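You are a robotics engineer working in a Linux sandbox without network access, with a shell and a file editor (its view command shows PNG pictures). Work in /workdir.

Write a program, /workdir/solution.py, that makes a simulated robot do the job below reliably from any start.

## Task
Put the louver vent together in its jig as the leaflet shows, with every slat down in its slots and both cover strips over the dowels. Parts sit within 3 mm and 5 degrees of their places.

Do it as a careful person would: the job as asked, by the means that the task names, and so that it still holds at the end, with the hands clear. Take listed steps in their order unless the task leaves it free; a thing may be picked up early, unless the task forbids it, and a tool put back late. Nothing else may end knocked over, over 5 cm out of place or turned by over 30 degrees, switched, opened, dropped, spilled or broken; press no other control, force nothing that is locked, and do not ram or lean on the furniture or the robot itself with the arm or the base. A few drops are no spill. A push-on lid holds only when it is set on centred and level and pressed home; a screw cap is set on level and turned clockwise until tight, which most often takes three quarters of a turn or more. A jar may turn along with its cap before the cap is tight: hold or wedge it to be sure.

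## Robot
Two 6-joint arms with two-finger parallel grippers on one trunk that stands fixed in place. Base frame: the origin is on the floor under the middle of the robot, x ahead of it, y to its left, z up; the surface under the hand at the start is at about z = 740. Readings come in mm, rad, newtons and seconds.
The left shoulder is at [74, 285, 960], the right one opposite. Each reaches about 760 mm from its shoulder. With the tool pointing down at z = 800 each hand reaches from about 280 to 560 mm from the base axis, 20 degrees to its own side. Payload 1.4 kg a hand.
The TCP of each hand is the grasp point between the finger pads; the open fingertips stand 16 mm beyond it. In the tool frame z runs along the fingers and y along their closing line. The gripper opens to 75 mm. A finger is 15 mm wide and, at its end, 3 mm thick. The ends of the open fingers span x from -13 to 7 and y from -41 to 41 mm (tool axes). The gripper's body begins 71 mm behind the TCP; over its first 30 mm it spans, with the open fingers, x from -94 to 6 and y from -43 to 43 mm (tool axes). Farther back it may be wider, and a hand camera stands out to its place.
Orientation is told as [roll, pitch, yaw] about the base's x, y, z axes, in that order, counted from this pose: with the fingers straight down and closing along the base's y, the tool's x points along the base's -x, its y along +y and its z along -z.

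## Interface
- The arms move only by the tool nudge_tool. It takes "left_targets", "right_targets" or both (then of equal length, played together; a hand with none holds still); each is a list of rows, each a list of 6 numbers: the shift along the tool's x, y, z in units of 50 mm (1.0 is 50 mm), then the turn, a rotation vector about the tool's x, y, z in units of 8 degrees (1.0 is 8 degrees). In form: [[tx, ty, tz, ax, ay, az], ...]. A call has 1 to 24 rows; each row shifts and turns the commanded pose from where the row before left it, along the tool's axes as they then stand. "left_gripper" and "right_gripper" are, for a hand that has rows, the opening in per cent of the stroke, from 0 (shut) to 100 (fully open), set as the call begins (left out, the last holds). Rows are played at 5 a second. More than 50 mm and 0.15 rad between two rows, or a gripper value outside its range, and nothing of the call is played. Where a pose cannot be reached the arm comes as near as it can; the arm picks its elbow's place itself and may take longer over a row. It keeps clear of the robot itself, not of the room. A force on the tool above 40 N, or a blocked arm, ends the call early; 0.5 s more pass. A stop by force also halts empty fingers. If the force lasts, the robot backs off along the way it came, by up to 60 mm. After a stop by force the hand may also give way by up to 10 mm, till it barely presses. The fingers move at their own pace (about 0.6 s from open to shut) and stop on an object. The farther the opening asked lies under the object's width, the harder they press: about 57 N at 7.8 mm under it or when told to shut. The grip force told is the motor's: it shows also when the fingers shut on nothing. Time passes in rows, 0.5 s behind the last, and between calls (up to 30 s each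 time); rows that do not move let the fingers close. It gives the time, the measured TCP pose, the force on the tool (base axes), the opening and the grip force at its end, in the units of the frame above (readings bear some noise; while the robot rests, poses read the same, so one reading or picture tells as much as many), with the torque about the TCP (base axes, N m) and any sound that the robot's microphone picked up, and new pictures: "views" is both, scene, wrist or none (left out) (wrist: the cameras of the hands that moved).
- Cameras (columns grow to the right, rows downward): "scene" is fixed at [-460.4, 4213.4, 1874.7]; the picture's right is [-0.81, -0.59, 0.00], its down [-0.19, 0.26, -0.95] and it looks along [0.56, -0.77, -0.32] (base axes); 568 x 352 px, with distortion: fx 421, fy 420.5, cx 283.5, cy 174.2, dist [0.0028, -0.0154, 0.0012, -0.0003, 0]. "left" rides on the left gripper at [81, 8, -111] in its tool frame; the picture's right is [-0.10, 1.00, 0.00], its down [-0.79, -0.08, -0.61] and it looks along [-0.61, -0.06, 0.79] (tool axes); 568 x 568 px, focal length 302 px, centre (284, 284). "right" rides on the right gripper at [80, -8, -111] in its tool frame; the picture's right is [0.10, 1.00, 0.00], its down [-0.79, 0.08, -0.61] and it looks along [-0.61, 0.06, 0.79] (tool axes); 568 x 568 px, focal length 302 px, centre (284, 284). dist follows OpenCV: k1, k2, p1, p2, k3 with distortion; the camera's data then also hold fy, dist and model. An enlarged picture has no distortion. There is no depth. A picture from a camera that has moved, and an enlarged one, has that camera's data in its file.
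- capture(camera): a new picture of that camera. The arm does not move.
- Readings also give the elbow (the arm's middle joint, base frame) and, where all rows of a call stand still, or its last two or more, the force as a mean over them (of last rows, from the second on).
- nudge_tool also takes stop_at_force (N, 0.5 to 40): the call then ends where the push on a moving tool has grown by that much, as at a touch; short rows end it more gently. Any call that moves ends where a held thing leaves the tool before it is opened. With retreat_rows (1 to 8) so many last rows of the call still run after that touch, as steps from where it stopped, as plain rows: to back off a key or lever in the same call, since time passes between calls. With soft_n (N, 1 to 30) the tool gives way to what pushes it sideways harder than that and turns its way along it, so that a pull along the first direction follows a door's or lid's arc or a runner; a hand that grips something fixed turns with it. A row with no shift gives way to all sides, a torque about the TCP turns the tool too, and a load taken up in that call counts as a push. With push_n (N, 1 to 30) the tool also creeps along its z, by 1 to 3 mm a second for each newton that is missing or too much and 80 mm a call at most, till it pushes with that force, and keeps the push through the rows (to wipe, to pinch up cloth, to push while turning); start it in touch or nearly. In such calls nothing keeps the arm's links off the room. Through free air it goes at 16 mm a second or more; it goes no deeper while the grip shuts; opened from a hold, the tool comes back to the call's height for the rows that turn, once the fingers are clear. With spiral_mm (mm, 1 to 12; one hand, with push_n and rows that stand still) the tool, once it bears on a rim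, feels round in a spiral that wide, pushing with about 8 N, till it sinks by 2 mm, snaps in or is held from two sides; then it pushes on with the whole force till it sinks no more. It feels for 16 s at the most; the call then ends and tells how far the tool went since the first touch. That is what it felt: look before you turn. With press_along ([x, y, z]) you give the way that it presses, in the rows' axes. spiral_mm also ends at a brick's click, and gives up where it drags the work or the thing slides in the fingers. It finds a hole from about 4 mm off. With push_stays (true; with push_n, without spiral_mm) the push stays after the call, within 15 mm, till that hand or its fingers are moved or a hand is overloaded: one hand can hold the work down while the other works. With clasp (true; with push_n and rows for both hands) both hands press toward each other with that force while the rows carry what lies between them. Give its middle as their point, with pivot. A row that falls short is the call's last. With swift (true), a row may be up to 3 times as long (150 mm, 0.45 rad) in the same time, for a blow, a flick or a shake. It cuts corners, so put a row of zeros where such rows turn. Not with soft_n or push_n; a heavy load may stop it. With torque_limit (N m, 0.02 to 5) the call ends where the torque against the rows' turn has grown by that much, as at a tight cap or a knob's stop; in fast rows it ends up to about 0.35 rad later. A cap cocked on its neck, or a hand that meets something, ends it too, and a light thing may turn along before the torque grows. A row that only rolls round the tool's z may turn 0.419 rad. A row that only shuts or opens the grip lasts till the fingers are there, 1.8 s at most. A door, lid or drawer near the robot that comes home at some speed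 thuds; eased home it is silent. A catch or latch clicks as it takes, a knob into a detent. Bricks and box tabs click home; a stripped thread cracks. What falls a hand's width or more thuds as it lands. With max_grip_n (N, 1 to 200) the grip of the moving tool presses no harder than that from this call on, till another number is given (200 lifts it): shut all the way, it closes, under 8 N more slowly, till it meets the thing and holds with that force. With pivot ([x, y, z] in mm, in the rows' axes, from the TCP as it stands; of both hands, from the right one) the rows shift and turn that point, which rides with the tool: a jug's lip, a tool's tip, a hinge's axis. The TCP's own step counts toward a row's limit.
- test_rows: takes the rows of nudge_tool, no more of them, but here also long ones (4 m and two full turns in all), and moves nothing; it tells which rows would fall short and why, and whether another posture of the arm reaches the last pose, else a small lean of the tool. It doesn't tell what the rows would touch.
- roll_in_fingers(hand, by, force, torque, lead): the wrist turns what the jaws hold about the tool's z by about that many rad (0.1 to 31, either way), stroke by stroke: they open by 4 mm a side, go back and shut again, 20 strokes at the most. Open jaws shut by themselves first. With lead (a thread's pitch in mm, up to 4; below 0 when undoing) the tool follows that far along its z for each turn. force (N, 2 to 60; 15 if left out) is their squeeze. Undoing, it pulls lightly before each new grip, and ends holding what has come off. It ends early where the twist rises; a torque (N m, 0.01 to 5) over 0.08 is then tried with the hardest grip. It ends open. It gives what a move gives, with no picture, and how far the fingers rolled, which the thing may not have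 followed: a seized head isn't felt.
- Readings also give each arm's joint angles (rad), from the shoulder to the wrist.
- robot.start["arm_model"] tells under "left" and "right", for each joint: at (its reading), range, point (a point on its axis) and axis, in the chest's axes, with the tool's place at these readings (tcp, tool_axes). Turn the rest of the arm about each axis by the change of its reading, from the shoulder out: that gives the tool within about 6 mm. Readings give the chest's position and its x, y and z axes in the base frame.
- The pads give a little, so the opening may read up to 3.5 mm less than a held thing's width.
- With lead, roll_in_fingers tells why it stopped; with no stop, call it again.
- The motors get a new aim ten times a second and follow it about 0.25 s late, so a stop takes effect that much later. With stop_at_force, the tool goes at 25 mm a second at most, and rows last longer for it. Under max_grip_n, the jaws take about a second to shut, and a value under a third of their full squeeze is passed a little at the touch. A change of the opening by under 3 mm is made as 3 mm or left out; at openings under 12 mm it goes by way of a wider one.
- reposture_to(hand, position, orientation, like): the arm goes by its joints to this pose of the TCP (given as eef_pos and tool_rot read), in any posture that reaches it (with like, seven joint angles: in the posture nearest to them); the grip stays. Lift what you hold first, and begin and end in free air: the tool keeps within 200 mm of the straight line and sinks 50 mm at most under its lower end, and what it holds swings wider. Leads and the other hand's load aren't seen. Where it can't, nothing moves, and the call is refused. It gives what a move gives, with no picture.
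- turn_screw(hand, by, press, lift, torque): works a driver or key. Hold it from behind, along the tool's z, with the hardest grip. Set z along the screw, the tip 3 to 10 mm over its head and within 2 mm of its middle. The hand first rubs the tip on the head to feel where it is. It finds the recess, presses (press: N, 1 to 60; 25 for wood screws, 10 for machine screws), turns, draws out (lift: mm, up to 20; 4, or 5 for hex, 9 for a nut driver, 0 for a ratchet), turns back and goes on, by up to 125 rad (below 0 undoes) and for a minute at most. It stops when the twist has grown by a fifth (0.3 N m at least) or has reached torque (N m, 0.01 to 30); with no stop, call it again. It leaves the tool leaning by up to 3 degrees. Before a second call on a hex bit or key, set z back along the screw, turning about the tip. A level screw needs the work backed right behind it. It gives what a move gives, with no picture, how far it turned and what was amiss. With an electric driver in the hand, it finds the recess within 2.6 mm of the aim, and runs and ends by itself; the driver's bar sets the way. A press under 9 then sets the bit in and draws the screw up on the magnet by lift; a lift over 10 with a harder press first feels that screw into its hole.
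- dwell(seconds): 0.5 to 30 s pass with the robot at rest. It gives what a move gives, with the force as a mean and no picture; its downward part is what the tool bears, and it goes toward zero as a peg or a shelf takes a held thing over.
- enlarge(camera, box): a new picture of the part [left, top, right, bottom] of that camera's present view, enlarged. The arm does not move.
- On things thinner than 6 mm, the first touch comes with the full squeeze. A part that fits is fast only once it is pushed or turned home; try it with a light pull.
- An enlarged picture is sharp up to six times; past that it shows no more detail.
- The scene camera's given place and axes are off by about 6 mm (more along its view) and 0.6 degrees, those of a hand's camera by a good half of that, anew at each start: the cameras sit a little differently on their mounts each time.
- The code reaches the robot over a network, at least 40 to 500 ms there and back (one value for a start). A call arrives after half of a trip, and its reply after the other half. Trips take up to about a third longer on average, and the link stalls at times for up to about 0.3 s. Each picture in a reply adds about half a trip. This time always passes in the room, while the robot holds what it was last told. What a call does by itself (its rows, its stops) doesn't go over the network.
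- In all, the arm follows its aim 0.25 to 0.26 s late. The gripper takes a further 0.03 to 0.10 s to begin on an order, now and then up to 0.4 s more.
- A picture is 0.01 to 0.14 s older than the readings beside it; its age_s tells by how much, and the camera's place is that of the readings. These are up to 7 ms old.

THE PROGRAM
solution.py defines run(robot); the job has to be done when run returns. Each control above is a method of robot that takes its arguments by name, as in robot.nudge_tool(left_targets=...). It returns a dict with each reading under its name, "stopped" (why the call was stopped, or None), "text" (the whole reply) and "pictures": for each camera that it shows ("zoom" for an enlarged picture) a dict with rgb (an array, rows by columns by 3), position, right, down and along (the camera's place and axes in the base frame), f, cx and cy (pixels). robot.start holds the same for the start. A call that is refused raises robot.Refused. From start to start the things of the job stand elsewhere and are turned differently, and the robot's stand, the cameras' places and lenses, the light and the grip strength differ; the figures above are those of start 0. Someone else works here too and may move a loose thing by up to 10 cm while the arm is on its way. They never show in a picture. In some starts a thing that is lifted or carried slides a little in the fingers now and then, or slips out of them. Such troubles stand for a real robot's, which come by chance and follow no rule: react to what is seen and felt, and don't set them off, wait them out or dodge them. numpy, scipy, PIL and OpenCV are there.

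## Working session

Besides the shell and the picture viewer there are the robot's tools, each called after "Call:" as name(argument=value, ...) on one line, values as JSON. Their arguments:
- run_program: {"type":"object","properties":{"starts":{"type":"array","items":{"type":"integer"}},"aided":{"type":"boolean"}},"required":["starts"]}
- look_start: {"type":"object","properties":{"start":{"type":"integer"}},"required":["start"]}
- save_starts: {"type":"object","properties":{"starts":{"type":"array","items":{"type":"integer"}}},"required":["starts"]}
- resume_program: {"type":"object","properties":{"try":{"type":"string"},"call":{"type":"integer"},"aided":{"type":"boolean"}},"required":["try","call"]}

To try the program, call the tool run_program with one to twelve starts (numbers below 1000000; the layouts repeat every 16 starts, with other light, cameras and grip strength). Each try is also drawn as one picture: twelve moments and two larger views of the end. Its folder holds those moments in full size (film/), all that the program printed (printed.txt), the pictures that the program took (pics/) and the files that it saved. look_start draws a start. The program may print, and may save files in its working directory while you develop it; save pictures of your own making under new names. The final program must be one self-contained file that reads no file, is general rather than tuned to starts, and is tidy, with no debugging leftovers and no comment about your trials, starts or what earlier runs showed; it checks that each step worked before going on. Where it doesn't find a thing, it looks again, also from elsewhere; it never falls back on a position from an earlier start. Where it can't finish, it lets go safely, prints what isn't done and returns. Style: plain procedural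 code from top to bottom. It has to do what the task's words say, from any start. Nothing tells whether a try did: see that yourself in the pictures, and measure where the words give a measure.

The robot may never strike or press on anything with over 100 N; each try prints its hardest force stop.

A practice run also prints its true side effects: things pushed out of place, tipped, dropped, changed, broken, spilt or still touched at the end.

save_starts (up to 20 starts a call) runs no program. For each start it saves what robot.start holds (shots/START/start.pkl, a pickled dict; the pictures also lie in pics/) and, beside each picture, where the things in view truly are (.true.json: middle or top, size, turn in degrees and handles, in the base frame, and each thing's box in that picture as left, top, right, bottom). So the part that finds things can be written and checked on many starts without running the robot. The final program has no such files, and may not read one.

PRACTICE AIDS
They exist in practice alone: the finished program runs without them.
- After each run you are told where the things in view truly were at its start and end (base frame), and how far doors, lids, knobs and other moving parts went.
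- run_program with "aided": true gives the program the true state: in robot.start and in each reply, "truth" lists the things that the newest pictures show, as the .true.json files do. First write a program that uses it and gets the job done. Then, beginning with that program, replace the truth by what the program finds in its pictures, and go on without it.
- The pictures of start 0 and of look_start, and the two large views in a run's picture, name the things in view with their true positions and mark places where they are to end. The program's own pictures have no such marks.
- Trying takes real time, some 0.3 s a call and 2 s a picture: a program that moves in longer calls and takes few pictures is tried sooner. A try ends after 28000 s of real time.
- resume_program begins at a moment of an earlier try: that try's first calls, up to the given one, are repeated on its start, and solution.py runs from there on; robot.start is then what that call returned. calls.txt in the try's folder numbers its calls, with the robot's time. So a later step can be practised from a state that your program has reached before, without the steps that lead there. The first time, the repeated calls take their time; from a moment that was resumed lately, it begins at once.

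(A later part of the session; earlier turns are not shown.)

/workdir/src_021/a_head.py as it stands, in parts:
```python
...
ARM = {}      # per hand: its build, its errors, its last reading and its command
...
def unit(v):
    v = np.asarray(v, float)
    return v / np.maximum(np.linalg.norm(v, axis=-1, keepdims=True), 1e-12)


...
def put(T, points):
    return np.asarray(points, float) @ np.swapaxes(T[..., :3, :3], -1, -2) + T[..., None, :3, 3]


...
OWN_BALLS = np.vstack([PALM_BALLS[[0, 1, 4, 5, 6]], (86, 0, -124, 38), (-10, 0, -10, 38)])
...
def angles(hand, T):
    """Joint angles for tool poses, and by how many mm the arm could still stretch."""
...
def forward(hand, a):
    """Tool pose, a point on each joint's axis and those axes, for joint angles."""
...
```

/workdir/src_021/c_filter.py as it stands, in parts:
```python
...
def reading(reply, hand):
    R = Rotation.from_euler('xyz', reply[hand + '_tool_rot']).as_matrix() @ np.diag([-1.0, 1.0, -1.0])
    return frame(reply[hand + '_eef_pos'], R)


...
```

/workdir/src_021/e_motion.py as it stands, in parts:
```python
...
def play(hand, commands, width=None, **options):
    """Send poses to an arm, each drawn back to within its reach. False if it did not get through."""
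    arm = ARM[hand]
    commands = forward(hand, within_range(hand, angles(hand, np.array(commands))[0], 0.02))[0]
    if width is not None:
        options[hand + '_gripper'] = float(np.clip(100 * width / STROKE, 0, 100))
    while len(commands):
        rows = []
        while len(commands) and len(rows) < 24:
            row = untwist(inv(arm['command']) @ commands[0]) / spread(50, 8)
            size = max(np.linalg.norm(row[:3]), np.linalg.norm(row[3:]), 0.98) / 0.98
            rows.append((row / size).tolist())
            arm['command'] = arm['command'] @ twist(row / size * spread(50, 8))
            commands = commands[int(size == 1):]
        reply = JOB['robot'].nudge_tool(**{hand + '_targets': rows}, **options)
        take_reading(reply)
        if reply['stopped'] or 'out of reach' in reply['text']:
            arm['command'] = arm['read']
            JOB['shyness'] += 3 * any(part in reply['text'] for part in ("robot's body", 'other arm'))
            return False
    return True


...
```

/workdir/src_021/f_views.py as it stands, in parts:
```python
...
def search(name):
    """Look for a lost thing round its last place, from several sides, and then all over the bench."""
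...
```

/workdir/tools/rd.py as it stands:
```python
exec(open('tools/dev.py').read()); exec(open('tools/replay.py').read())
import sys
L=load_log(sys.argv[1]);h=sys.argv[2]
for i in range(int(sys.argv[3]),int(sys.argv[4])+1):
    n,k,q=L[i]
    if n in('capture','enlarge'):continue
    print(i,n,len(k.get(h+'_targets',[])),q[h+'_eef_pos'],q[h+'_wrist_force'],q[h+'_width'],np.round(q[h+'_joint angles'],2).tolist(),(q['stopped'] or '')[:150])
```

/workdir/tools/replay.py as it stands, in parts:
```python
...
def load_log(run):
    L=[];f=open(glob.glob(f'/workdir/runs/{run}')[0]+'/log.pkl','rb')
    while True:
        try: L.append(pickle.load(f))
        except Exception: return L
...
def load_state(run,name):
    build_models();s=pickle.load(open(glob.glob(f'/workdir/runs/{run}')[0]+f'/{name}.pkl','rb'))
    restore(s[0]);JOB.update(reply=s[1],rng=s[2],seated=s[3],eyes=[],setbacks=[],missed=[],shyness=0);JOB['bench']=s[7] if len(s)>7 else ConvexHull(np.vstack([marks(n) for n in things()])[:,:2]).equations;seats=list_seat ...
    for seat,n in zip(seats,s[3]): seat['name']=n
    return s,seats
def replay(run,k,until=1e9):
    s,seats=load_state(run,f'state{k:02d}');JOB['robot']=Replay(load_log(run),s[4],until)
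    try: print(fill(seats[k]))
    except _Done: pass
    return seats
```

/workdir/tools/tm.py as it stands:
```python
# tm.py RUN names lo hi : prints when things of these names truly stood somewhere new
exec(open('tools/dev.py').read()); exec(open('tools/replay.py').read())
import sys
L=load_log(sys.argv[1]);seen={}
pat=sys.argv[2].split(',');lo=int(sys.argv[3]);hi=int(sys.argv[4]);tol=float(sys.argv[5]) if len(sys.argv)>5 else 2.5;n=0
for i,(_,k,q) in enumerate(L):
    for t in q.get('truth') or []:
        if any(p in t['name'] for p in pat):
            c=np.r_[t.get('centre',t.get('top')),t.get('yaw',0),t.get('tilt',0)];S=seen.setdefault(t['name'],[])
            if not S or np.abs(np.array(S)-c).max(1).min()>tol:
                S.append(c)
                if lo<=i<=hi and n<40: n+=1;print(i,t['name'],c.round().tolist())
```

```bash
cd /workdir; cat > /tmp/t3.py <<'E'
exec(open('tools/dev.py').read()); exec(open('tools/replay.py').read())
import glob
np.set_printoptions(precision=2,suppress=True,linewidth=200)
s,seats=load_state('021_start99','state08')
print(ARM['left']['links'],ARM['left']['wrist'],ARM['left']['low'],ARM['left']['high'])
R=[]
def seg(c,p,q):
    u=unit(q-p);t=np.clip((c-p)@u,0,np.linalg.norm(q-p));return np.linalg.norm(c-p-t[:,None]*u,axis=1)
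for run in sorted(glob.glob('runs/02*')+glob.glob('runs/019*')):
    L=load_log(run[5:])
    for i,(n,k,q) in enumerate(L):
        if n!='nudge_tool':continue
        h='left' if 'left_targets' in k else 'right'
        T=reading(q,h);a=angles(h,T)[0];P=forward(h,a)[1];c=put(T,OWN_BALLS[:,:3])
        R.append(np.r_[("robot's body" in q['text']),h=='left',a[3:],(seg(c,P[2],P[3])-OWN_BALLS[:,3]).min(),(seg(c,P[2],P[3])-OWN_BALLS[:,3]).argmin(),seg(c[5:6],P[3],P[4])])
R=np.array(R);np.save('/tmp/R.npy',R)
print(R[R[:,0]>0][[0,1,2,3,4,5,6]])
ok=R[R[:,0]==0];print(len(ok));print(ok[np.argsort(ok[:,5])[:60:4]]);print(ok[np.argsort(-np.abs(ok[:,3]))[:60:5]])
E
python3 /tmp/t3.py
```

```text
[263.99 252.27  74.01] [ -44.01   -0.01 -166.3 ] [-3.02 -3.11 -0.21 -1.3  -1.54 -2.06] [2.58 0.49 2.81 1.78 1.54 2.06]
[[  1.     0.     1.06   0.32  -0.2   66.88   4.   136.67]
 [  1.     0.     0.94  -0.19   1.74  67.83   4.   136.67]
 [  1.     0.     0.95  -0.18   1.74  67.84   4.   136.67]
 [  1.     0.     1.15   0.17  -1.39  67.93   4.   136.67]
 [  1.     1.    -0.66   1.23  -1.71  47.7    4.   136.72]
 [  1.     1.    -0.79   1.16  -1.64  49.9    4.   136.72]
 [  1.     1.    -0.79   1.16  -1.64  49.89   4.   136.72]]
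9661
[[  0.     1.     1.7   -1.3   -0.52  20.59   5.   127.09]
 [  0.     1.     1.55  -1.34  -0.8   24.51   5.   110.22]
 [  0.     1.     1.7   -1.21  -0.49  25.17   5.   130.12]
 [  0.     1.    -0.64  -1.4   -1.66  28.57   5.    79.92]
 [  0.     1.    -0.63  -1.39  -1.65  30.04   5.    80.4 ]
 [  0.     1.     1.38  -1.23  -0.8   35.16   5.   115.39]
 [  0.     1.     1.63  -1.08  -0.56  36.57   5.   130.24]
 [  0.     0.    -0.96   1.3    1.83  37.44   5.    89.27]
 [  0.     1.    -1.03  -1.29  -1.85  38.21   5.    90.16]
 [  0.     0.     1.7    1.45  -0.48  39.42   4.   136.67]
 [  0.     0.     1.28   1.24   1.13  40.41   5.    98.38]
 [  0.     0.     1.27   1.24   1.15  40.8    5.    97.64]
 [  0.     0.     0.77   1.41   0.65  41.52   4.   117.07]
 [  0.     1.    -0.14  -1.31  -1.38  41.55   5.    86.74]
 [  0.     1.     0.25  -1.4   -1.06  41.78   4.    93.13]]
[[  0.     0.     1.7    1.45  -0.48  39.42   4.   136.67]
 [  0.     0.     0.77   1.41   0.65  41.52   4.   117.07]
 [  0.     0.     0.74   1.4    0.67  41.78   4.   115.84]
 [  0.     1.     1.21  -1.37  -1.05  26.49   5.    95.52]
 [  0.     0.     0.83   1.35   1.76  43.4    4.    84.03]
 [  0.     0.     0.87   1.35   1.73  43.63   4.    83.83]
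 [  0.     1.     1.6   -1.34  -0.77  24.09   5.   112.29]
 [  0.     0.     0.43   1.33   1.75  43.37   5.    85.57]
 [  0.     1.    -0.55  -1.32  -1.57  38.88   5.    84.42]
 [  0.     1.    -0.15  -1.31  -1.38  41.53   5.    86.66]
 [  0.     1.    -1.29  -1.3   -0.32  45.2    4.   133.78]
 [  0.     0.    -0.96   1.3    1.83  37.44   5.    89.17]]
```

```bash
cd /workdir; grep -n "beam\|mast" src/b_models.py; cat > /tmp/t3.py <<'E'
exec(open('tools/dev.py').read()); exec(open('tools/replay.py').read())
import glob
np.set_printoptions(precision=1,suppress=True,linewidth=200)
s,seats=load_state('021_start99','state08')
R=[]
for run in sorted(glob.glob('runs/02*')+glob.glob('runs/019*')):
    L=load_log(run[5:])
    for i,(n,k,q) in enumerate(L):
        if n!='nudge_tool':continue
        h='left' if 'left_targets' in k else 'right'
        T=reading(q,h);a=angles(h,T)[0];P=forward(h,a)[1]
        c=np.array([P[2],(P[2]+P[3])/2,P[3],P[4]]);d=np.hypot(np.maximum(c[:,0]-137,0),np.maximum(c[:,2]-866,0))
        R.append(np.r_[("robot's body" in q['text']),h=='left',d,P[2],P[3],P[4]])
R=np.array(R);np.save('/tmp/R.npy',R)
print(R[R[:,0]>0][[0,1,2,3,4,5,6]])
ok=R[R[:,0]==0];print(len(ok));print(ok[np.argsort(ok[:,4])[:40:4]]);print(ok[np.argsort(ok[:,5])[:40:4]])
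E
python3 /tmp/t3.py
```

```text
162:        'beam': (([np.zeros((0, 7))], [block((-200, 160), (-545, 545), (770, 859))]), (200, 545, 859)),
163:        'mast': (([np.zeros((0, 7))], [block((-70, 35), (-40, 40), (859, 1600))]), (70, 40, 1600)),
[[   1.     0.   357.7  288.5  257.   194.7   71.6 -300.5 1223.7  279.  -308.5 1080.2  271.8 -308.2 1006.5]
 [   1.     0.   355.3  268.8  201.7  133.7   44.2 -303.4 1221.3  223.5 -264.5 1048.2  214.8 -266.4  974.7]
 [   1.     0.   354.9  269.3  202.5  134.    41.2 -304.2 1220.9  222.2 -263.9 1049.7  213.  -265.9  976.3]
 [   1.     0.   348.1  285.2  234.3  163.2   14.  -322.3 1214.1  210.8 -226.8 1088.4  204.3 -229.9 1014.7]
 [   1.     1.   257.8  152.    54.4   54.5  126.5   83.1 1123.8  166.6  -47.4  911.6  187.1 -114.3  887.4]
 [   1.     1.   239.7  138.    66.3   87.7  147.7   76.5 1105.5  197.5  -50.4  893.2  224.  -117.7  877.4]
 [   1.     1.   239.7  138.    66.3   87.6  147.7   76.5 1105.5  197.4  -50.4  893.2  223.9 -117.7  877.4]]
9661
[[   0.     1.   256.4  151.    53.8   54.2  126.3   81.8 1122.4  166.4  -50.   911.1  186.8 -117.1  887.5]
 [   0.     0.   343.4  220.4  104.6  136.2  156.8 -253.2 1208.8  185.8 -239.3  958.6  250.6 -208.   941.2]
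 [   0.     0.   335.1  222.9  112.3  110.   110.4 -183.4 1201.1  156.2  -77.6  976.6  185.3  -10.6  964.9]
 [   0.     0.   355.2  233.6  116.3  139.3  109.5 -272.3 1221.2  168.2 -239.5  978.   232.1 -203.7  967.7]
 [   0.     0.   326.   220.2  119.6  117.9  118.3 -166.6 1192.   173.2  -41.4  980.   202.2   24.9  964.3]
 [   0.     1.   330.7  225.1  134.2  144.8  135.5  186.3 1196.7  207.3   78.3  980.3  246.8   19.   960.3]
 [   0.     1.   355.   238.6  135.7  127.1  113.5  276.4 1221.   199.1  238.6  986.7  245.3  218.3  932.5]
 [   0.     1.   357.2  242.4  138.2  127.3   94.7  284.5 1223.2  190.2  242.   993.6  238.9  220.2  942.3]
 [   0.     1.   357.3  245.7  147.5  134.3   92.5  285.3 1223.3  199.1  237.3  999.8  245.2  216.6  945.7]
 [   0.     1.   357.6  249.8  150.8  135.3   68.7  296.  1223.6  187.9  241.7 1008.   236.9  219.3  957.2]]
[[   0.     1.   256.4  151.    53.8   54.2  126.3   81.8 1122.4  166.4  -50.   911.1  186.8 -117.1  887.5]
 [   0.     0.   357.5  253.7  166.9  105.9   67.7 -299.5 1223.5  210.6 -291.2 1015.8  211.1 -291.1  941.7]
 [   0.     0.   326.   220.2  119.6  117.9  118.3 -166.6 1192.   173.2  -41.4  980.   202.2   24.9  964.3]
 [   0.     0.   313.6  211.6  119.3  122.9  128.8 -148.8 1179.6  189.   -16.7  973.3  219.    49.1  957.5]
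 [   0.     0.   357.7  259.6  182.7  124.4   70.3 -297.2 1223.7  223.  -255.4 1027.1  225.8 -254.7  953.2]
 [   0.     0.   357.3  260.2  184.3  125.5   64.  -299.4 1223.3  223.1 -275.4 1029.   225.5 -275.1  955. ]
 [   0.     0.   357.7  260.5  184.4  126.3   71.8 -296.  1223.7  223.5 -244.5 1028.8  226.7 -243.5  954.9]
 [   0.     0.   351.8  265.3  192.2  126.8   23.7 -301.6 1217.8  207.3 -293.6 1044.9  208.2 -293.6  970.9]
 [   0.     1.   355.   238.6  135.7  127.1  113.5  276.4 1221.   199.1  238.6  986.7  245.3  218.3  932.5]
 [   0.     0.   356.6  266.3  197.   130.6   54.9 -301.2 1222.6  225.8 -258.8 1041.9  218.1 -260.7  968.3]]
```

```bash
cd /workdir; grep -n 'missed\|DROP' runs/021_start111/trace.txt | cut -c1-120 | head -30; awk -F'[][]' '$2>=880 && $2<=960' runs/021_start111/trace.txt | cut -c1-200 | head -10
```

```text
17:[55]   DROP far stile ['go', 'g', 'put_in', 'g'] [401.9 354.  834.9]
63:[167]   DROP rail 1 ['go', 'g', 'put_in', 'g'] [505.8  51.1 854.7]
164:[452]   DROP dowel 4 ['go', 'g', 'put_in', 'g'] [452.8 -79.3 918.5]
259:[652]   DROP slat 1 ['glide', 'g', 'settle', 'g'] [354.1 200.4 826.4]
270:[678] SETBACK in take : the fingers missed the slat 1
300:[755]   DROP slat 2 ['go', 'g', 'put_in', 'g'] [348.7 -11.5 869.4]
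348:[894]   DROP slat 4 ['glide', 'g', 'settle', 'g'] [357.7 102.1 815.7]
373:[970]   DROP slat 5 ['glide', 'g', 'settle', 'g'] [355.4  74.7 814.4]
383:[998] SETBACK in take : the fingers missed the slat 5
411:[1075]   DROP slat 6 ['glide', 'g', 'settle', 'g'] [352.7  50.3 828.8]
422:[1098] SETBACK in take : the fingers missed the slat 6
431:[1118] SETBACK in take : the fingers missed the slat 6
439:[1136] SETBACK in take : the fingers missed the slat 6
448:[1155] SETBACK in take : the fingers missed the slat 6
456:[1174] SETBACK in take : the fingers missed the slat 6
466:[1196] SETBACK in take : the fingers missed the slat 6
474:[1216] SETBACK in take : the fingers missed the slat 6
482:[1234] SETBACK in take : the fingers missed the slat 6
490:[1252] SETBACK in take : the fingers missed the slat 6
581:[1526]   DROP strip 2 ['glide', 'g', 'take', 'g'] [381.2 465.3 798.3]
[880]   grip r 0 -> 5.2 54.5N
[883] LEG slat 4 right cost 0.0 tip [-0.7  0.   6. ] z [0.0, 0.0, -1.0] lift 1.5 rel 21
[887]   settle r 2 [ 1.1 -0.6 -0.4  0.1  0.1 -0. ]
[893]   refit slat 4 True v [193, 194] moved [ 1.2 -0.2  2.4  0.2 -0.6  0. ] tally [50, 57, 10, 12] [19, 25, 0, 0]
[894]   DROP slat 4 ['glide', 'g', 'settle', 'g'] [357.7 102.1 815.7]
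[896] SETBACK in glide : the arm was stopped
[898]   search ['slat 4']
[905]   find ['slat 4'] True [('slat 4', [356.0, 116.0, 787.0], 166)] v 195 196
[906]   off [  9.7  -1.4  -7.   -0.1 -10.4  51.3] F 
[906] LEG slat 4 right cost 0.2 tip [-0.7  0.   7.5] z [0.21, 0.0, -0.98] open 26 askew 0 lift 1.5 rel 22
```

```bash
cd /workdir; sed -n 411,440p runs/021_start111/trace.txt | cut -c1-200; python3 tools/tm.py 021_start111 slat 1075 1140 3 | head -20; python3 tools/rd.py 021_start111 right 1092 1098
```

```text
[1075]   DROP slat 6 ['glide', 'g', 'settle', 'g'] [352.7  50.3 828.8]
[1077] SETBACK in glide : the arm was stopped
[1079]   search ['slat 6']
[1086]   find ['slat 6'] True [('slat 6', [351.0, 46.0, 792.0], 179)] v 234 235
[1087]   off [ -0.5  -8.8  31.5  -0.5 -10.6  33. ] F 
[1087] LEG slat 6 left cost 8.8 tip [-12.    0.3  -0. ] z [0.21, 0.98, -0.0] open 56 askew 0 lift 26.0 rel 45
[1087]   park ['right']
[1093]   refit slat 6 True v [237] moved [ 0.1 -2.7 -1.1 -1.1 -0.1 -0.9] tally [51, 58, 11, 20]
[1094]   settle l 1 [-0.   1.3  0.3 -0.2 -0.2 -0.4]
[1096]   grip l 0 -> 0.0 42.0N
[1097]   grip l 56 -> 55.6 0.0N
[1098] SETBACK in take : the fingers missed the slat 6
[1099]   search ['slat 6']
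[1107]   find ['slat 6'] True [('slat 6', [351.0, 55.0, 795.0], -5)] v 238 239
[1108]   off [ 0.1  5.8 23.5 -0.5 -6.5 33.2] F 
[1108] LEG slat 6 left cost 8.8 tip [-12.    0.3  -0. ] z [0.21, 0.98, -0.0] open 56 askew 0 lift 26.0 rel 45
[1112]   refit slat 6 True v [241] moved [ 0.6 -0.4 -0.2  0.3  0.1 -0.6] tally [52, 57, 11, 20]
[1114]   settle l 2 [ 0.2  1.1  0.3 -0.2  0.  -0.1]
[1116]   grip l 0 -> 0.0 41.8N
[1117]   grip l 56 -> 55.6 0.1N
[1118] SETBACK in take : the fingers missed the slat 6
[1119]   search ['slat 6']
[1127]   find ['slat 6'] True [('slat 6', [352.0, 57.0, 793.0], 174)] v 242 243
[1128]   off [ 1.2  7.9 19.8  0.1 -7.9 31.8] F 
[1128] LEG slat 6 left cost 8.8 tip [-0.7  1.8 -0. ] z [0.0, 1.0, -0.0] open 56 askew 0 lift 26.0 rel 45
[1131]   refit slat 6 True v [244] moved [-1.1 -0.4 -0.1 -0.6 -0.2 -0.4] tally [35, 39, 10, 12]
[1134]   grip l 0 -> 0.0 38.7N
[1135]   grip l 56 -> 56.4 0.1N
[1136] SETBACK in take : the fingers missed the slat 6
[1137]   search ['slat 6']
1075 louver slat [363.0, 48.0, 829.0, -89.0, 50.0]
1076 louver slat [360.0, 47.0, 793.0, -91.0, 0.0]
1096 louver slat [361.0, 55.0, 793.0, -95.0, 0.0]
1116 louver slat [362.0, 59.0, 793.0, -96.0, 0.0]
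1134 louver slat [360.0, 43.0, 793.0, -96.0, 0.0]
1094 nudge_tool 0 [184.1, -511.1, 964.5] [0.4, -0.8, 0.3] 0.0 [-1.03, 0.1, 0.0, 1.78, 1.3, 1.59, 0.04] 
1095 nudge_tool 0 [184.1, -511.1, 964.5] [-0.1, -0.2, -0.4] 0.0 [-1.03, 0.1, 0.0, 1.78, 1.3, 1.59, 0.04] 
1096 nudge_tool 0 [184.1, -511.1, 964.5] [0.2, 0.0, -0.2] 0.0 [-1.03, 0.1, 0.0, 1.78, 1.3, 1.59, 0.04] 
1097 nudge_tool 0 [184.1, -511.1, 964.5] [0.6, -0.7, -0.7] 0.0 [-1.03, 0.1, 0.0, 1.78, 1.3, 1.59, 0.04] 
1098 nudge_tool 0 [184.0, -511.1, 964.5] [-0.1, -0.1, -0.8] 0.0 [-1.03, 0.1, 0.0, 1.78, 1.3, 1.59, 0.04] 
```

```bash
cd /workdir; sed -n 286,333p src/d_vision.py; cat > /tmp/t4.py <<'E'
import re,glob,ast
rows=[]
for f in sorted(glob.glob('runs/021*/trace.txt')):
    Ls=open(f).read().split('\n');leg=None
    for i,l in enumerate(Ls):
        if 'LEG' in l: leg=l
        m=re.search(r'\[(\d+)\]\s+refit (.*) (True|False) v (\[.*?\]) moved (\[.*?\]) tally (.*)',l)
        if m and m[3]=='True':
            T=[ast.literal_eval(x) for x in re.findall(r'\[.*?\]',m[6])]
            if len(T)==2 and 'open' not in leg:
                s=[(t[0]+t[2]+1.5)/(t[1]+t[3]+3) for t in T]
                if min(s)<0.42: rows.append((round(min(s),2),f[5:17],m[1],m[2],m[4],T,Ls[i+1][:70]))
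for r in sorted(rows): print(*r)
E
python3 /tmp/t4.py | cut -c1-190
```

```text
    met = hits[off_stops(hits) < 14]
    if (np.bincount((met[:, :2] > 0) @ [1, 2], minlength=4) > 4).sum() >= 3:
        seen, H = inv(eye) @ twist(root @ best[0]), np.diag(spread(5, 1.5) ** -2.0)
        for last in (False, False, True):
            P = JOB['P'].copy()
            absorb(relation('jig', camera), H, H @ untwist(inv(pose('jig')) @ pose(camera) @ seen), FIT_FLOOR)
            JOB['P'] = JOB['P'] if last else P
        if support(measure(view, 'jig')) > 0.5:
            return True
    restore(saved)
    return False


def prepare_search(view):
    """Straight segments of a view, and how strongly it shows an edge of each of eight directions."""
    if 'segments' in view:
        return
    smooth = cv2.GaussianBlur(view['log'], (0, 0), 0.8)
    gx, gy = (cv2.Sobel(smooth, cv2.CV_32F, a, 1 - a) / 8 for a in (1, 0))
    xx, xy, yy = (cv2.GaussianBlur((a * b).mean(2), (0, 0), 0.8) for a, b in ((gx, gx), (gx, gy), (gy, gy)))
    maps = []
    for t in np.arange(8) * np.pi / 4:
        power = np.maximum(1.5 * ((xx - yy) * np.cos(t) + 2 * xy * np.sin(t)) - (xx + yy) / 2, 0)
        maps.append(cv2.GaussianBlur(power / (power + 0.045 ** 2), (0, 0), 1.0))
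    free = np.ones(xx.shape, np.uint8)
    free[int(view['centre'][1] + view['horizon'] * view['f']):] = 0
    camera = inv(NODE[view['hand'] + ' camera']['T'])
    for side in (-1, 1):
        points = finger_points(side) + (0, side * view['reply'][view['hand'] + '_width'] / 2, 0)
        cv2.fillConvexPoly(free, cv2.convexHull(project(view, put(camera, points)).astype(np.int32)), 0)
    free = cv2.erode(free, np.ones((9, 9), np.uint8), borderValue=0)
    view['maps'] = np.where(free, np.array(maps), -1).astype(np.float16)
    warm = smooth[..., 0] - smooth[..., 1]
    around = cv2.medianBlur(np.clip(100 * warm + 100, 0, 255).astype(np.uint8), 41) / 100 - 1
    warmth = np.clip((warm - np.maximum(around, np.percentile(warm[free > 0], 60))) / 0.13, 0, 1)
    warmth[cv2.dilate((smooth @ np.float32([1, -2, 1]) > 0.45).astype(np.uint8), np.ones((5, 5))) > 0] = 0
    view['warmth'] = np.where(free, warmth, -1).astype(np.float16)
    grey = cv2.normalize(smooth.mean(2), None, 0, 255, cv2.NORM_MINMAX).astype(np.uint8)
    found = cv2.createLineSegmentDetector(cv2.LSD_REFINE_STD, 0.8, 0.6, 1.2).detect(grey)[0]
    ends = np.zeros((0, 2, 2)) if found is None else found.reshape(-1, 2, 2).astype(float)
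    middle = np.clip(ends.mean(1), 0, len(free) - 1).astype(int)
    view['segments'] = ends[(np.linalg.norm(ends[:, 0] - ends[:, 1], axis=1) > 20) & (free[middle[:, 1], middle[:, 0]] > 0)]


def top_outline(name):
    """About a hundred samples of the upper edges of a thing, or of the slats in it."""
    rows, members = [], [(np.eye(4), NODE[name]['kind'])]
    if name == 'comb':
0.11 021_start108 752 slat 4 [165, 167] [[36, 51, 5, 10], [3, 38, 0, 0]] [752]   off [ 0.8 -2.1  4.5  0.2  0.2 18.6] F 
0.11 021_start111 1351 slat 6 [295, 296] [[45, 57, 3, 6], [2, 35, 2, 10]] [1351]   off [-0.3  2.7 20.3 -1.3 -1.3  1.5] F 
0.15 021_start109 1022 slat 4 [230, 231] [[6, 37, 1, 16], [18, 22, 3, 4]] [1026]   settle r 4 [-6.3 -1.4 -4.4  0.  -1.7 -0.3]
0.18 021_start109 1016 slat 4 [227, 228] [[10, 58, 2, 12], [19, 22, 3, 4]] [1022]   refit slat 4 True v [230, 231] moved [-0.2  0.1 12.7  0.  -0.
0.19 021_start109 1068 slat 4 [237, 238] [[8, 39, 3, 24], [19, 29, 0, 2]] [1074]   refit slat 4 True v [240, 241] moved [ 1.4 -0.   8.3  0.  -4.
0.19 021_start109 1074 slat 4 [240, 241] [[7, 35, 3, 24], [17, 26, 0, 2]] [1081]   refit slat 4 True v [243, 244] moved [-20.8  -0.   -9.8  -0.1
0.21 021_start109 984 slat 4 [218, 219] [[11, 52, 2, 15], [24, 32, 2, 4]] [991]   refit slat 4 True v [221, 222] moved [-1.8 -0.1 11.   0.4 -2.8
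0.22 021_start109 991 slat 4 [221, 222] [[6, 41, 7, 22], [20, 23, 2, 4]] [995]   settle r 4 [-0.2  1.2 -0.3 -0.  -0.  -0.2]
0.24 021_start108 760 slat 4 [169, 171] [[35, 57, 0, 4], [8, 37, 0, 0]] [760]   off [ 5.8  0.5  4.5  2.3 -8.7 38.9] F 
0.26 021_start109 1221 slat 4 [284, 286] [[7, 32, 5, 16], [22, 35, 2, 2]] [1227]   refit slat 4 False v [288, 289] moved [0. 0. 0. 0. 0. 0.] tal
0.27 021_start109 158 near stile [40, 41] [[92, 127, 29, 39], [17, 65, 0, 0]] [158] SETBACK in put_in : the near stile had slid in the fingers
0.28 021_start109 153 near stile [38, 39] [[92, 126, 31, 46], [17, 64, 0, 0]] [158]   refit near stile True v [40, 41] moved [ 2.8  0.4  0.4  0.2 -0
0.29 021_start97/ 397 dowel 1 [75, 77] [[12, 14, 3, 3], [4, 19, 2, 4]] [404]   refit dowel 1 True v [79, 81] moved [ 4.9  0.4 -7.  -0.  -4.6 
0.3 021_start109 1081 slat 4 [243, 244] [[3, 12, 3, 10], [22, 33, 1, 4]] [1081] SETBACK in put_in : the slat 4 had slid in the fingers
0.33 021_start109 1233 slat 4 [291, 292] [[10, 33, 1, 2], [21, 35, 1, 2]] [1235]   settle l 2 [-0.1  1.1 -0.4 -0.2  0.1 -0.3]
0.37 021_start100 228 rail 1 [58, 59] [[28, 84, 10, 21], [41, 60, 5, 13]] [228] SETBACK in put_in : the rail 1 had slid in the fingers
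0.39 021_start111 1365 slat 6 [301, 303] [[30, 77, 0, 0], [29, 44, 0, 5]] [1365]   off [ 3.3  2.6 48.9 -4.5 -0.  -3.9] F 
0.4 021_start100 216 rail 1 [52, 53] [[29, 75, 11, 26], [35, 59, 4, 13]] [222]   refit rail 1 True v [55, 56] moved [ 0.8 -0.4 -0.4 -0.9  0.5 -
0.41 021_start109 1277 slat 4 [304, 306] [[28, 50, 0, 2], [21, 52, 0, 0]] [1277]   off [-0.  -1.7 -1.3 -0.  -0.5 -0.8] F 
0.42 021_start109 1263 slat 4 [300, 302] [[19, 47, 2, 4], [20, 44, 0, 0]] [1263]   off [ 0.  -0.   1.6  0.   1.1  2.5] F 
```

```bash
cd /workdir; awk -F'[][]' '$2>=795 && $2<=850' runs/021_start97/trace.txt | cut -c1-200 | head -30;  python3 tools/rd.py 021_start97 right 820 826; python3 tools/rd.py 021_start97 left 820 826; awk -F'[][]' '$2>=165 && $2<=260' runs/021_start111/trace.txt | grep -v settle | cut -c1-200 | head -30
```

```text
[795]   grip r 0 -> 5.0 57.0N
[798] LEG slat 8 right cost 0.0 tip [-0.7  0.   6. ] z [0.0, 0.0, -1.0] lift 1.5 rel 21
[799]   DROP slat 8 ['go', 'g', 'put_in', 'g'] [409.9  46.8 878. ]
[801] SETBACK in go : the arm was stopped
[803]   search ['slat 8']
[810]   find ['slat 8'] True [('slat 8', [378.0, 141.0, 778.0], -155)] v 163 164
[811]   off [ 20.8 -58.3  29.8  -2.   27.2   7.2] F 
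[811] LEG slat 8 left cost 12.9 tip [22.1 -1.1  0. ] z [0.41, 0.91, -0.0] open 56 askew 0 stop [309.6  57.8 879.2] aloft True
[811]   park ['right']
[817]   refit slat 8 True v [166] moved [-0.4  1.  -0.3 -0.7 -0.3  0.1] tally [26, 28, 2, 6]
[818]   settle l 1 [ 0.2  0.8  0.8 -0.1 -0.2  0.1]
[820]   grip l 0 -> 34.6 57.0N
[823] LEG slat 8 right cost 8.9 tip [-68.8   0.    7.7] z [-0.21, 0.0, -0.98] open 26 askew 0 lift 1.5 rel 22
[825]   STOPPED stopped in row 21 (right hand): the arm was blocked (hand on something outside); the commanded pose is now the measured one
[825] SETBACK in go : the arm was stopped
[826] LEG slat 8 right cost 9.0 tip [-68.8   0.    7.7] z [-0.21, 0.0, -0.98] open 26 askew 0 lift 1.5 rel 22
[827]   STOPPED stopped in row 10 (right hand): the force on the tool passed its limit at 49 N (the readings are from after the stop); the commanded pose is now the measured one
[827] SETBACK in go : the arm was stopped
[828] LEG slat 8 right cost 9.3 tip [56.1  0.   6. ] z [0.0, 0.0, -1.0] open 26 askew 0 lift 10.0 rel 15
[829]   TEXT right hand out of reach, approached as far as the arm can: row 7 (row 7: the arm can't take that pose from this posture; short by 7.0 mm and 0.035 rad)
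[829] SETBACK in go : the arm was stopped
[830] LEG slat 8 left cost 9.5 tip [22.1 -1.1  0. ] z [0.41, 0.91, -0.0] stop [381.8 150.4 893.8] aloft True
[834] LEG slat 8 right cost 6.5 tip [10.7  0.   8.8] z [0.41, 0.0, -0.91] open 19 askew 0 lift 1.5 rel 22
[840]   refit slat 8 True v [168] moved [ 0.2 -1.1 -0.  -1.3  0.4 -0.1] tally [38, 67, 0, 4]
[842]   settle r 2 [-0.4  1.  -0.2 -0.2  0.1 -0.2]
[844]   grip r 0 -> 5.4 56.7N
[845]   grip l 55 -> 54.7 0.1N
[847] LEG slat 8 right cost 0.0 tip [10.7  0.   8.8] z [0.41, 0.0, -0.91] lift 1.5 rel 21
[847]   park ['left']
820 nudge_tool 0 [191.4, -501.9, 964.4] [-0.2, -0.1, 0.3] 0.0 [-1.0, 0.1, 0.0, 1.79, 1.31, 1.58, 0.1] 
821 nudge_tool 0 [191.4, -501.9, 964.4] [1.1, 0.2, 0.0] 0.0 [-1.0, 0.1, 0.0, 1.79, 1.31, 1.58, 0.1] 
822 nudge_tool 0 [191.4, -502.0, 964.4] [0.2, -0.7, -0.6] 0.0 [-1.0, 0.1, 0.0, 1.79, 1.31, 1.58, 0.1] 
823 dwell 0 [191.4, -502.0, 964.4] [-0.5, -0.7, -1.0] 0.0 [-1.0, 0.1, 0.0, 1.79, 1.31, 1.58, 0.1] 
824 nudge_tool 24 [441.6, -162.3, 896.0] [-3.7, 0.5, 0.0] 25.9 [0.05, 0.88, 0.0, 1.14, 1.35, 0.68, -0.45] 
825 nudge_tool 21 [381.5, 73.5, 836.6] [-0.8, -0.4, -0.6] 25.9 [0.52, 1.53, 0.0, 0.42, 1.46, 0.12, -0.48] stopped in row 21 (right hand): the arm was blocked (hand on something outside); the commanded pose is now the measured one
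826 dwell 0 [381.9, 73.7, 834.4] [-0.2, -0.6, 0.7] 25.9 [0.52, 1.53, 0.0, 0.42, 1.46, 0.12, -0.52] 
820 nudge_tool 5 [385.3, 165.9, 786.8] [0.6, 0.1, 1.2] 34.6 [0.5, 0.36, 0.0, 2.29, 0.08, 1.99, 0.86] 
821 nudge_tool 15 [386.0, 165.7, 814.3] [0.2, -0.1, 0.3] 34.6 [0.49, 0.28, 0.0, 2.26, 0.2, 1.98, 0.85] 
822 nudge_tool 7 [386.1, 165.8, 854.7] [-0.1, 0.0, -0.7] 34.6 [0.49, 0.18, 0.0, 2.18, 0.37, 1.98, 0.85] 
823 dwell 0 [386.1, 165.7, 854.7] [-0.8, -0.2, -0.1] 34.6 [0.49, 0.18, 0.0, 2.18, 0.37, 1.98, 0.85] 
824 nudge_tool 0 [386.3, 165.9, 854.9] [0.5, -0.4, 0.0] 34.6 [0.49, 0.18, 0.0, 2.18, 0.37, 1.98, 0.85] 
825 nudge_tool 0 [386.4, 165.8, 854.9] [-0.4, -0.2, -0.3] 34.6 [0.49, 0.18, 0.0, 2.18, 0.37, 1.98, 0.85] stopped in row 21 (right hand): the arm was blocked (hand on something outside); the commanded pose is now the measured one
826 dwell 0 [386.4, 165.8, 855.0] [0.0, -0.3, 0.4] 34.6 [0.49, 0.18, 0.0, 2.18, 0.37, 1.98, 0.85] 
[165] LEG rail 1 left cost 0.7 tip [-13.1   0.5  13. ] z [0.69, 0.04, -0.72] lift 0.0 rel 54
[167]   DROP rail 1 ['go', 'g', 'put_in', 'g'] [505.8  51.1 854.7]
[169] SETBACK in go : the arm was stopped
[171]   search ['rail 1']
[178]   find ['rail 1'] False [] v 41 42
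[182]   find ['rail 1'] True [('rail 1', [393.0, 471.0, 759.0], 3)] v 41 43
[183]   off [ 42.  197.3 -12.6  41.8 207.3 -12.6] F 
[183]   off [ 422.2 -614.5  -12.5  224.  -378.2  -12.6] F 
[183] LEG rail 1 left cost 0.1 tip [-0.7  0.  -1.5] z [0.21, 0.0, -0.98] open 58 askew 0 lift 0.0 rel 54
[188]   refit rail 1 False v [45] moved [0. 0. 0. 0. 0. 0.] tally [16, 48, 2, 12]
[191]   refit rail 1 False v [46] moved [0. 0. 0. 0. 0. 0.] tally [32, 83, 7, 26]
[191] SETBACK in take : the rail 1 was not where it had been
[192]   search ['rail 1']
[200]   find ['rail 1'] False [] v 47 48
[204]   find ['rail 1'] False [] v 47 49
[209]   find ['rail 1'] False [] v 47 50
[210]   park ['right']
[254]   find ['rail 1'] True [('rail 1', [551.0, 82.0, 759.0], -88)] v 47 63
[255]   off [ 316.1  -67.9  -12.    82.1 -307.8  -12.2] F 
[255]   off [ 422.3 -614.8  -12.6  224.  -378.5  -12.6] F 
[255] LEG rail 1 right cost 15.4 tip [61.1 -0.4  0. ] z [-0.41, 0.91, -0.0] open 58 askew 0 stop [326.6  54.  876.9] aloft True
[259]   refit rail 1 True v [64] moved [-0.2  0.2 -0.   0.3  0.2  0.1] tally [33, 36, 3, 3]
```

```bash
cd /workdir; t(){ awk -F'[][]' -v a=$2 -v b=$3 '$2>=a && $2<=b' runs/021_start$1/trace.txt | cut -c1-170; echo; }; t 108 684 722; t 108 812 850; t 109 818 870; t 97 922 960
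```

```text
[684]   grip r 0 -> 5.0 49.8N
[687] LEG slat 4 right cost 0.0 tip [-0.7  0.   6. ] z [0.0, 0.0, -1.0] lift 1.5 rel 21
[696]   refit slat 4 True v [153, 154] moved [ 1.5 -0.4  1.  -0.  -0.2 -0.5] tally [40, 54, 11, 12] [17, 25, 2, 2]
[699]   off [ 0.5  4.5 32.8  0.5  2.9 32.3] F [-2.5, -2.5, 3.4]
[700]   off [ 0.4  0.9 32.4  0.4  1.3 32.3] F [-0.9, -2.4, 1.7]
[701] SETBACK in put_in : the slat 4 did not go in
[702] LEG slat 4 right cost 1.0 tip [-2.1  0.4  5. ] z [-0.0, 0.0, -1.0] lift 1.5 rel 21
[703]   DROP slat 4 ['go', 'g', 'put_in', 'g'] [347.6  77.  826.1]
[705] SETBACK in go : the arm was stopped
[707]   search ['slat 4']
[714]   find ['slat 4'] True [('slat 4', [350.0, 73.0, 793.0], 179)] v 155 156
[715]   off [  0.  -10.1  34.5  -0.  -13.1  35.7] F 
[715] LEG slat 4 left cost 9.7 tip [22.   0.3 -0. ] z [0.21, 0.98, -0.0] open 56 askew 0 lift 26.0 rel 45
[715]   park ['right']
[721]   refit slat 4 True v [158] moved [ 1.3 -0.9 -1.3 -0.5 -0.1 -0.2] tally [45, 48, 5, 6]
[722]   settle l 1 [ 0.2  1.   1.1 -0.2  0.4  0.1]

[814] LEG slat 3 right cost 0.0 tip [-12.1   0.    6. ] z [0.0, 0.0, -1.0] lift 1.5 rel 21
[817]   settle r 1 [ 1.2 -1.3  1.9  0.   0.2  0. ]
[822]   refit slat 3 True v [185, 186] moved [ 0.7 -0.4  0.8 -0.   0.  -0.5] tally [33, 52, 10, 12] [14, 22, 3, 4]
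[826]   off [ 0.3  1.1 31.1  0.3  1.5 31.2] F [-2.7, -3.2, 2.9]
[827]   off [-0.3  0.4 29.  -0.3  1.4 29.8] F [-1.6, -1.3, 1.3]
[828] SETBACK in put_in : the slat 3 did not go in
[829] LEG slat 3 right cost 1.0 tip [-12.8   0.3   5.2] z [0.0, 0.0, -1.0] lift 1.5 rel 21
[837]   refit slat 3 True v [188, 189] moved [-0.2  0.2  0.   0.9 -2.   0.5] tally [45, 51, 10, 20] [19, 22, 2, 4]
[840]   settle r 3 [0.7 0.1 0.6 0.1 0.  0. ]
[842]   off [-0.7 -0.  25.5 -0.7 -0.1 24.5] F [0.5, -0.2, 0.1]
[843]   off [-0.7 -0.1  0.7 -0.7 -0.1  0.6] F [0.3, -0.7, -0.2]
[847]   refit slat 3 True v [191] moved [-0.   0.5  0.4  2.4 -0.  -0.1] tally [26, 29, 0, 0]
[847]   off [-1.2  0.1  1.3 -1.2  0.4  0.8] F [0.0, -0.3, -0.4]
[848]   grip r 21 -> 20.9 0.1N

[820]   settle r 1 [ 2.2 -0.5  0.7 -0.   0.3 -0.1]
[826]   refit slat 6 True v [180, 181] moved [-0.1 -0.4 -0.6  0.9 -1.2 -0.1] tally [50, 56, 10, 12] [28, 35, 3, 4]
[830]   settle r 4 [ 2.6  1.3  0.2  0.1  0.3 -0.2]
[832]   off [ 3.4  6.8 32.   3.4  7.8 33.1] F [-0.3, -1.5, 1.4]
[833]   off [-2.2  8.8 30.1 -2.2 11.1 29.4] F [-0.6, -0.3, 1.6]
[834] SETBACK in put_in : the slat 6 did not go in
[835] LEG slat 6 right cost 1.4 tip [-11.8   0.5   8.3] z [0.19, -0.01, -0.98] lift 1.5 rel 21
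[837]   settle r 1 [ 1.1 -1.3  2.2  0.1  0.1  0.1]
[842]   refit slat 6 True v [182, 183] moved [-0.1 -0.1 -0.2  0.2  0.5 -0.2] tally [41, 52, 13, 15] [28, 35, 3, 4]
[845]   DROP slat 6 ['glide', 'g', 'settle', 'g'] [505.1 135.6 815.7]
[847] SETBACK in glide : the arm was stopped
[848] LEG slat 6 right cost 4.3 tip [-11.8   0.6   8.4] z [0.2, -0.02, -0.98] lift 1.5 rel 20
[851]   settle r 2 [-1.   2.1 -0.6 -0.  -0.1 -0.2]
[857]   refit slat 6 True v [185, 186] moved [ 0.4 -0.5 -9.1 -0.4 -2.   0.2] tally [45, 48, 10, 12] [25, 35, 3, 4]
[861]   settle r 4 [ 1.7 -0.6  0.8 -0.1 -0.  -0. ]
[863]   off [ 0.1 -0.1 26.9  0.1  0.3 26.7] F [-0.6, 0.2, -0.2]
[864]   off [-2.  -1.8 18.7 -2.  -0.8 18.5] F [-0.5, -0.2, -0.3]
[865]   off [-2.  -1.1 -2.4 -2.  -0.6 -3.2] F [-1.7, -1.8, -1.3]
[869]   refit slat 6 True v [188] moved [ 0.1  0.1  0.2  0.2 -0.2  0. ] tally [24, 28, 0, 0]
[869]   off [-0.7 -0.5 -2.6 -0.7 -0.2 -2.2] F [0.7, -0.2, -0.4]
[870]   grip r 20 -> 20.6 0.1N

[924] LEG slat 6 right cost 0.0 tip [-0.7  0.   6. ] z [0.0, 0.0, -1.0] lift 1.5 rel 21
[928]   settle r 2 [-1.  -0.3 -0.7  0.1  0.  -0. ]
[933]   refit slat 6 True v [186, 187] moved [ 1.1 -0.4  0.2 -0.6  0.3 -0.4] tally [30, 52, 13, 16] [17, 25, 1, 2]
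[936]   off [ 0.5  0.9 31.6  0.5  0.9 31.5] F [-2.2, -3.6, 3.4]
[937]   off [ 0.4  0.3 30.1  0.4  0.8 30.6] F [-0.7, -2.7, 0.9]
[938] SETBACK in put_in : the slat 6 did not go in
[939] LEG slat 6 right cost 1.0 tip [-1.9  0.3  5.8] z [0.0, 0.01, -1.0] lift 1.5 rel 21
[947]   refit slat 6 True v [189, 190] moved [-0.9 -0.  -0.2  1.2 -1.3  0.5] tally [40, 53, 16, 20] [21, 25, 1, 2]
[950]   DROP slat 6 ['glide', 'g', 'settle', 'g'] [360.9  74.5 813.8]
[952] SETBACK in glide : the arm was stopped
[954]   search ['slat 6']
```

```bash
cd /workdir; cat tools/ed.py; cat runs/02[01]*/trace.txt runs/019*/trace.txt | grep 'settle . 4' | python3 -c "
import sys,re,numpy as np
for l in sys.stdin:
    v=np.array(re.findall(r'-?\d+\.\d*',l.split('settle')[1]),float)
    if np.linalg.norm(v[:3])>3.5: print(l.strip(),np.linalg.norm(v[:3]).round(1))
"; cat tools/ev.sh
```

```text
def edit(p,*pairs):
    p='/workdir/'+p;s=open(p).read()
    for a,b in pairs:
        if isinstance(a,tuple):
            i=s.index(a[0]);j=s.index(a[1],i) if a[1] else len(s);s=s[:i]+b+s[j:]
        else:
            assert s.count(a)==1,(p,a,s.count(a));s=s.replace(a,b)
    open(p,'w').write(s)
[78]   settle l 4 [-1.5  2.2 -2.4 -0.3  0.2  0.3] 3.6
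[416]   settle r 4 [ 3.7 -0.3  0.3 -0.   0.1 -0.3] 3.7
[599]   settle r 4 [-0.9  3.7 -3.1  0.  -0.1 -0.3] 4.9
[443]   settle l 4 [12.5 10.9  4.1 -1.4  1.1  0.3] 17.1
[233]   settle r 4 [-2.  -5.3 -0.2  0.9 -0.4 -0.5] 5.7
[1026]   settle r 4 [-6.3 -1.4 -4.4  0.  -1.7 -0.3] 7.8
[1606]   settle l 4 [-2.7  2.6 -1.5 -0.2  0.2 -0.2] 4.0
[1028]   settle r 4 [ 6.1 -5.2  3.1  0.9  0.8 -0.2] 8.6
[888]   settle r 4 [-11.3 -11.4  12.3   2.9  -0.9   1.7] 20.2
#!/bin/bash
cd /workdir; python3 tools/evalcases.py $1a 020_start{96,98,100,101} & python3 tools/evalcases.py $1b 020_start{102,103,104,105}; wait
python3 - $1 $2 <<'F'
import pickle,sys,numpy as np,collections
np.set_printoptions(precision=1,suppress=True)
R={**pickle.load(open(f'/tmp/ev_{sys.argv[1]}a.pkl','rb')),**pickle.load(open(f'/tmp/ev_{sys.argv[1]}b.pkl','rb'))}
G=collections.defaultdict(list)
for k,r in R.items():
    by=r['by'][1] if r['by'][0]=='refit_in_hand' else r['by'][0];kind=r['name'].rstrip(' 12345678').split()[-1];e=np.linalg.norm(r['e'])
    G[by,kind].append((r['ok'],e,r['m']))
    lim={'put_in':2.6,'work_in':2.6,'see_in_seat':2.6}.get(by,5)
    if len(sys.argv)>2 and (not r['ok'] or e>lim): print(k[0][9:],k[1],r['name'],by,r['ok'],'before',r['e0'],'after',r['e'],round(r['m'],2))
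for k in sorted(G):
    a=np.array(G[k],float);e=a[~np.isnan(a[:,1]),1];print(k[0][:5],k[1],f'{len(a)} f{int((a[:,0]==0).sum())} b{(e>(2.6 if k[0] in ("put_in","work_in","see_in_seat") else 5)).sum()} {np.median(e):.1f} m{np.percentile([r[2] for r in G[k]],10):.2f}',end=' | ')
print()
F
```

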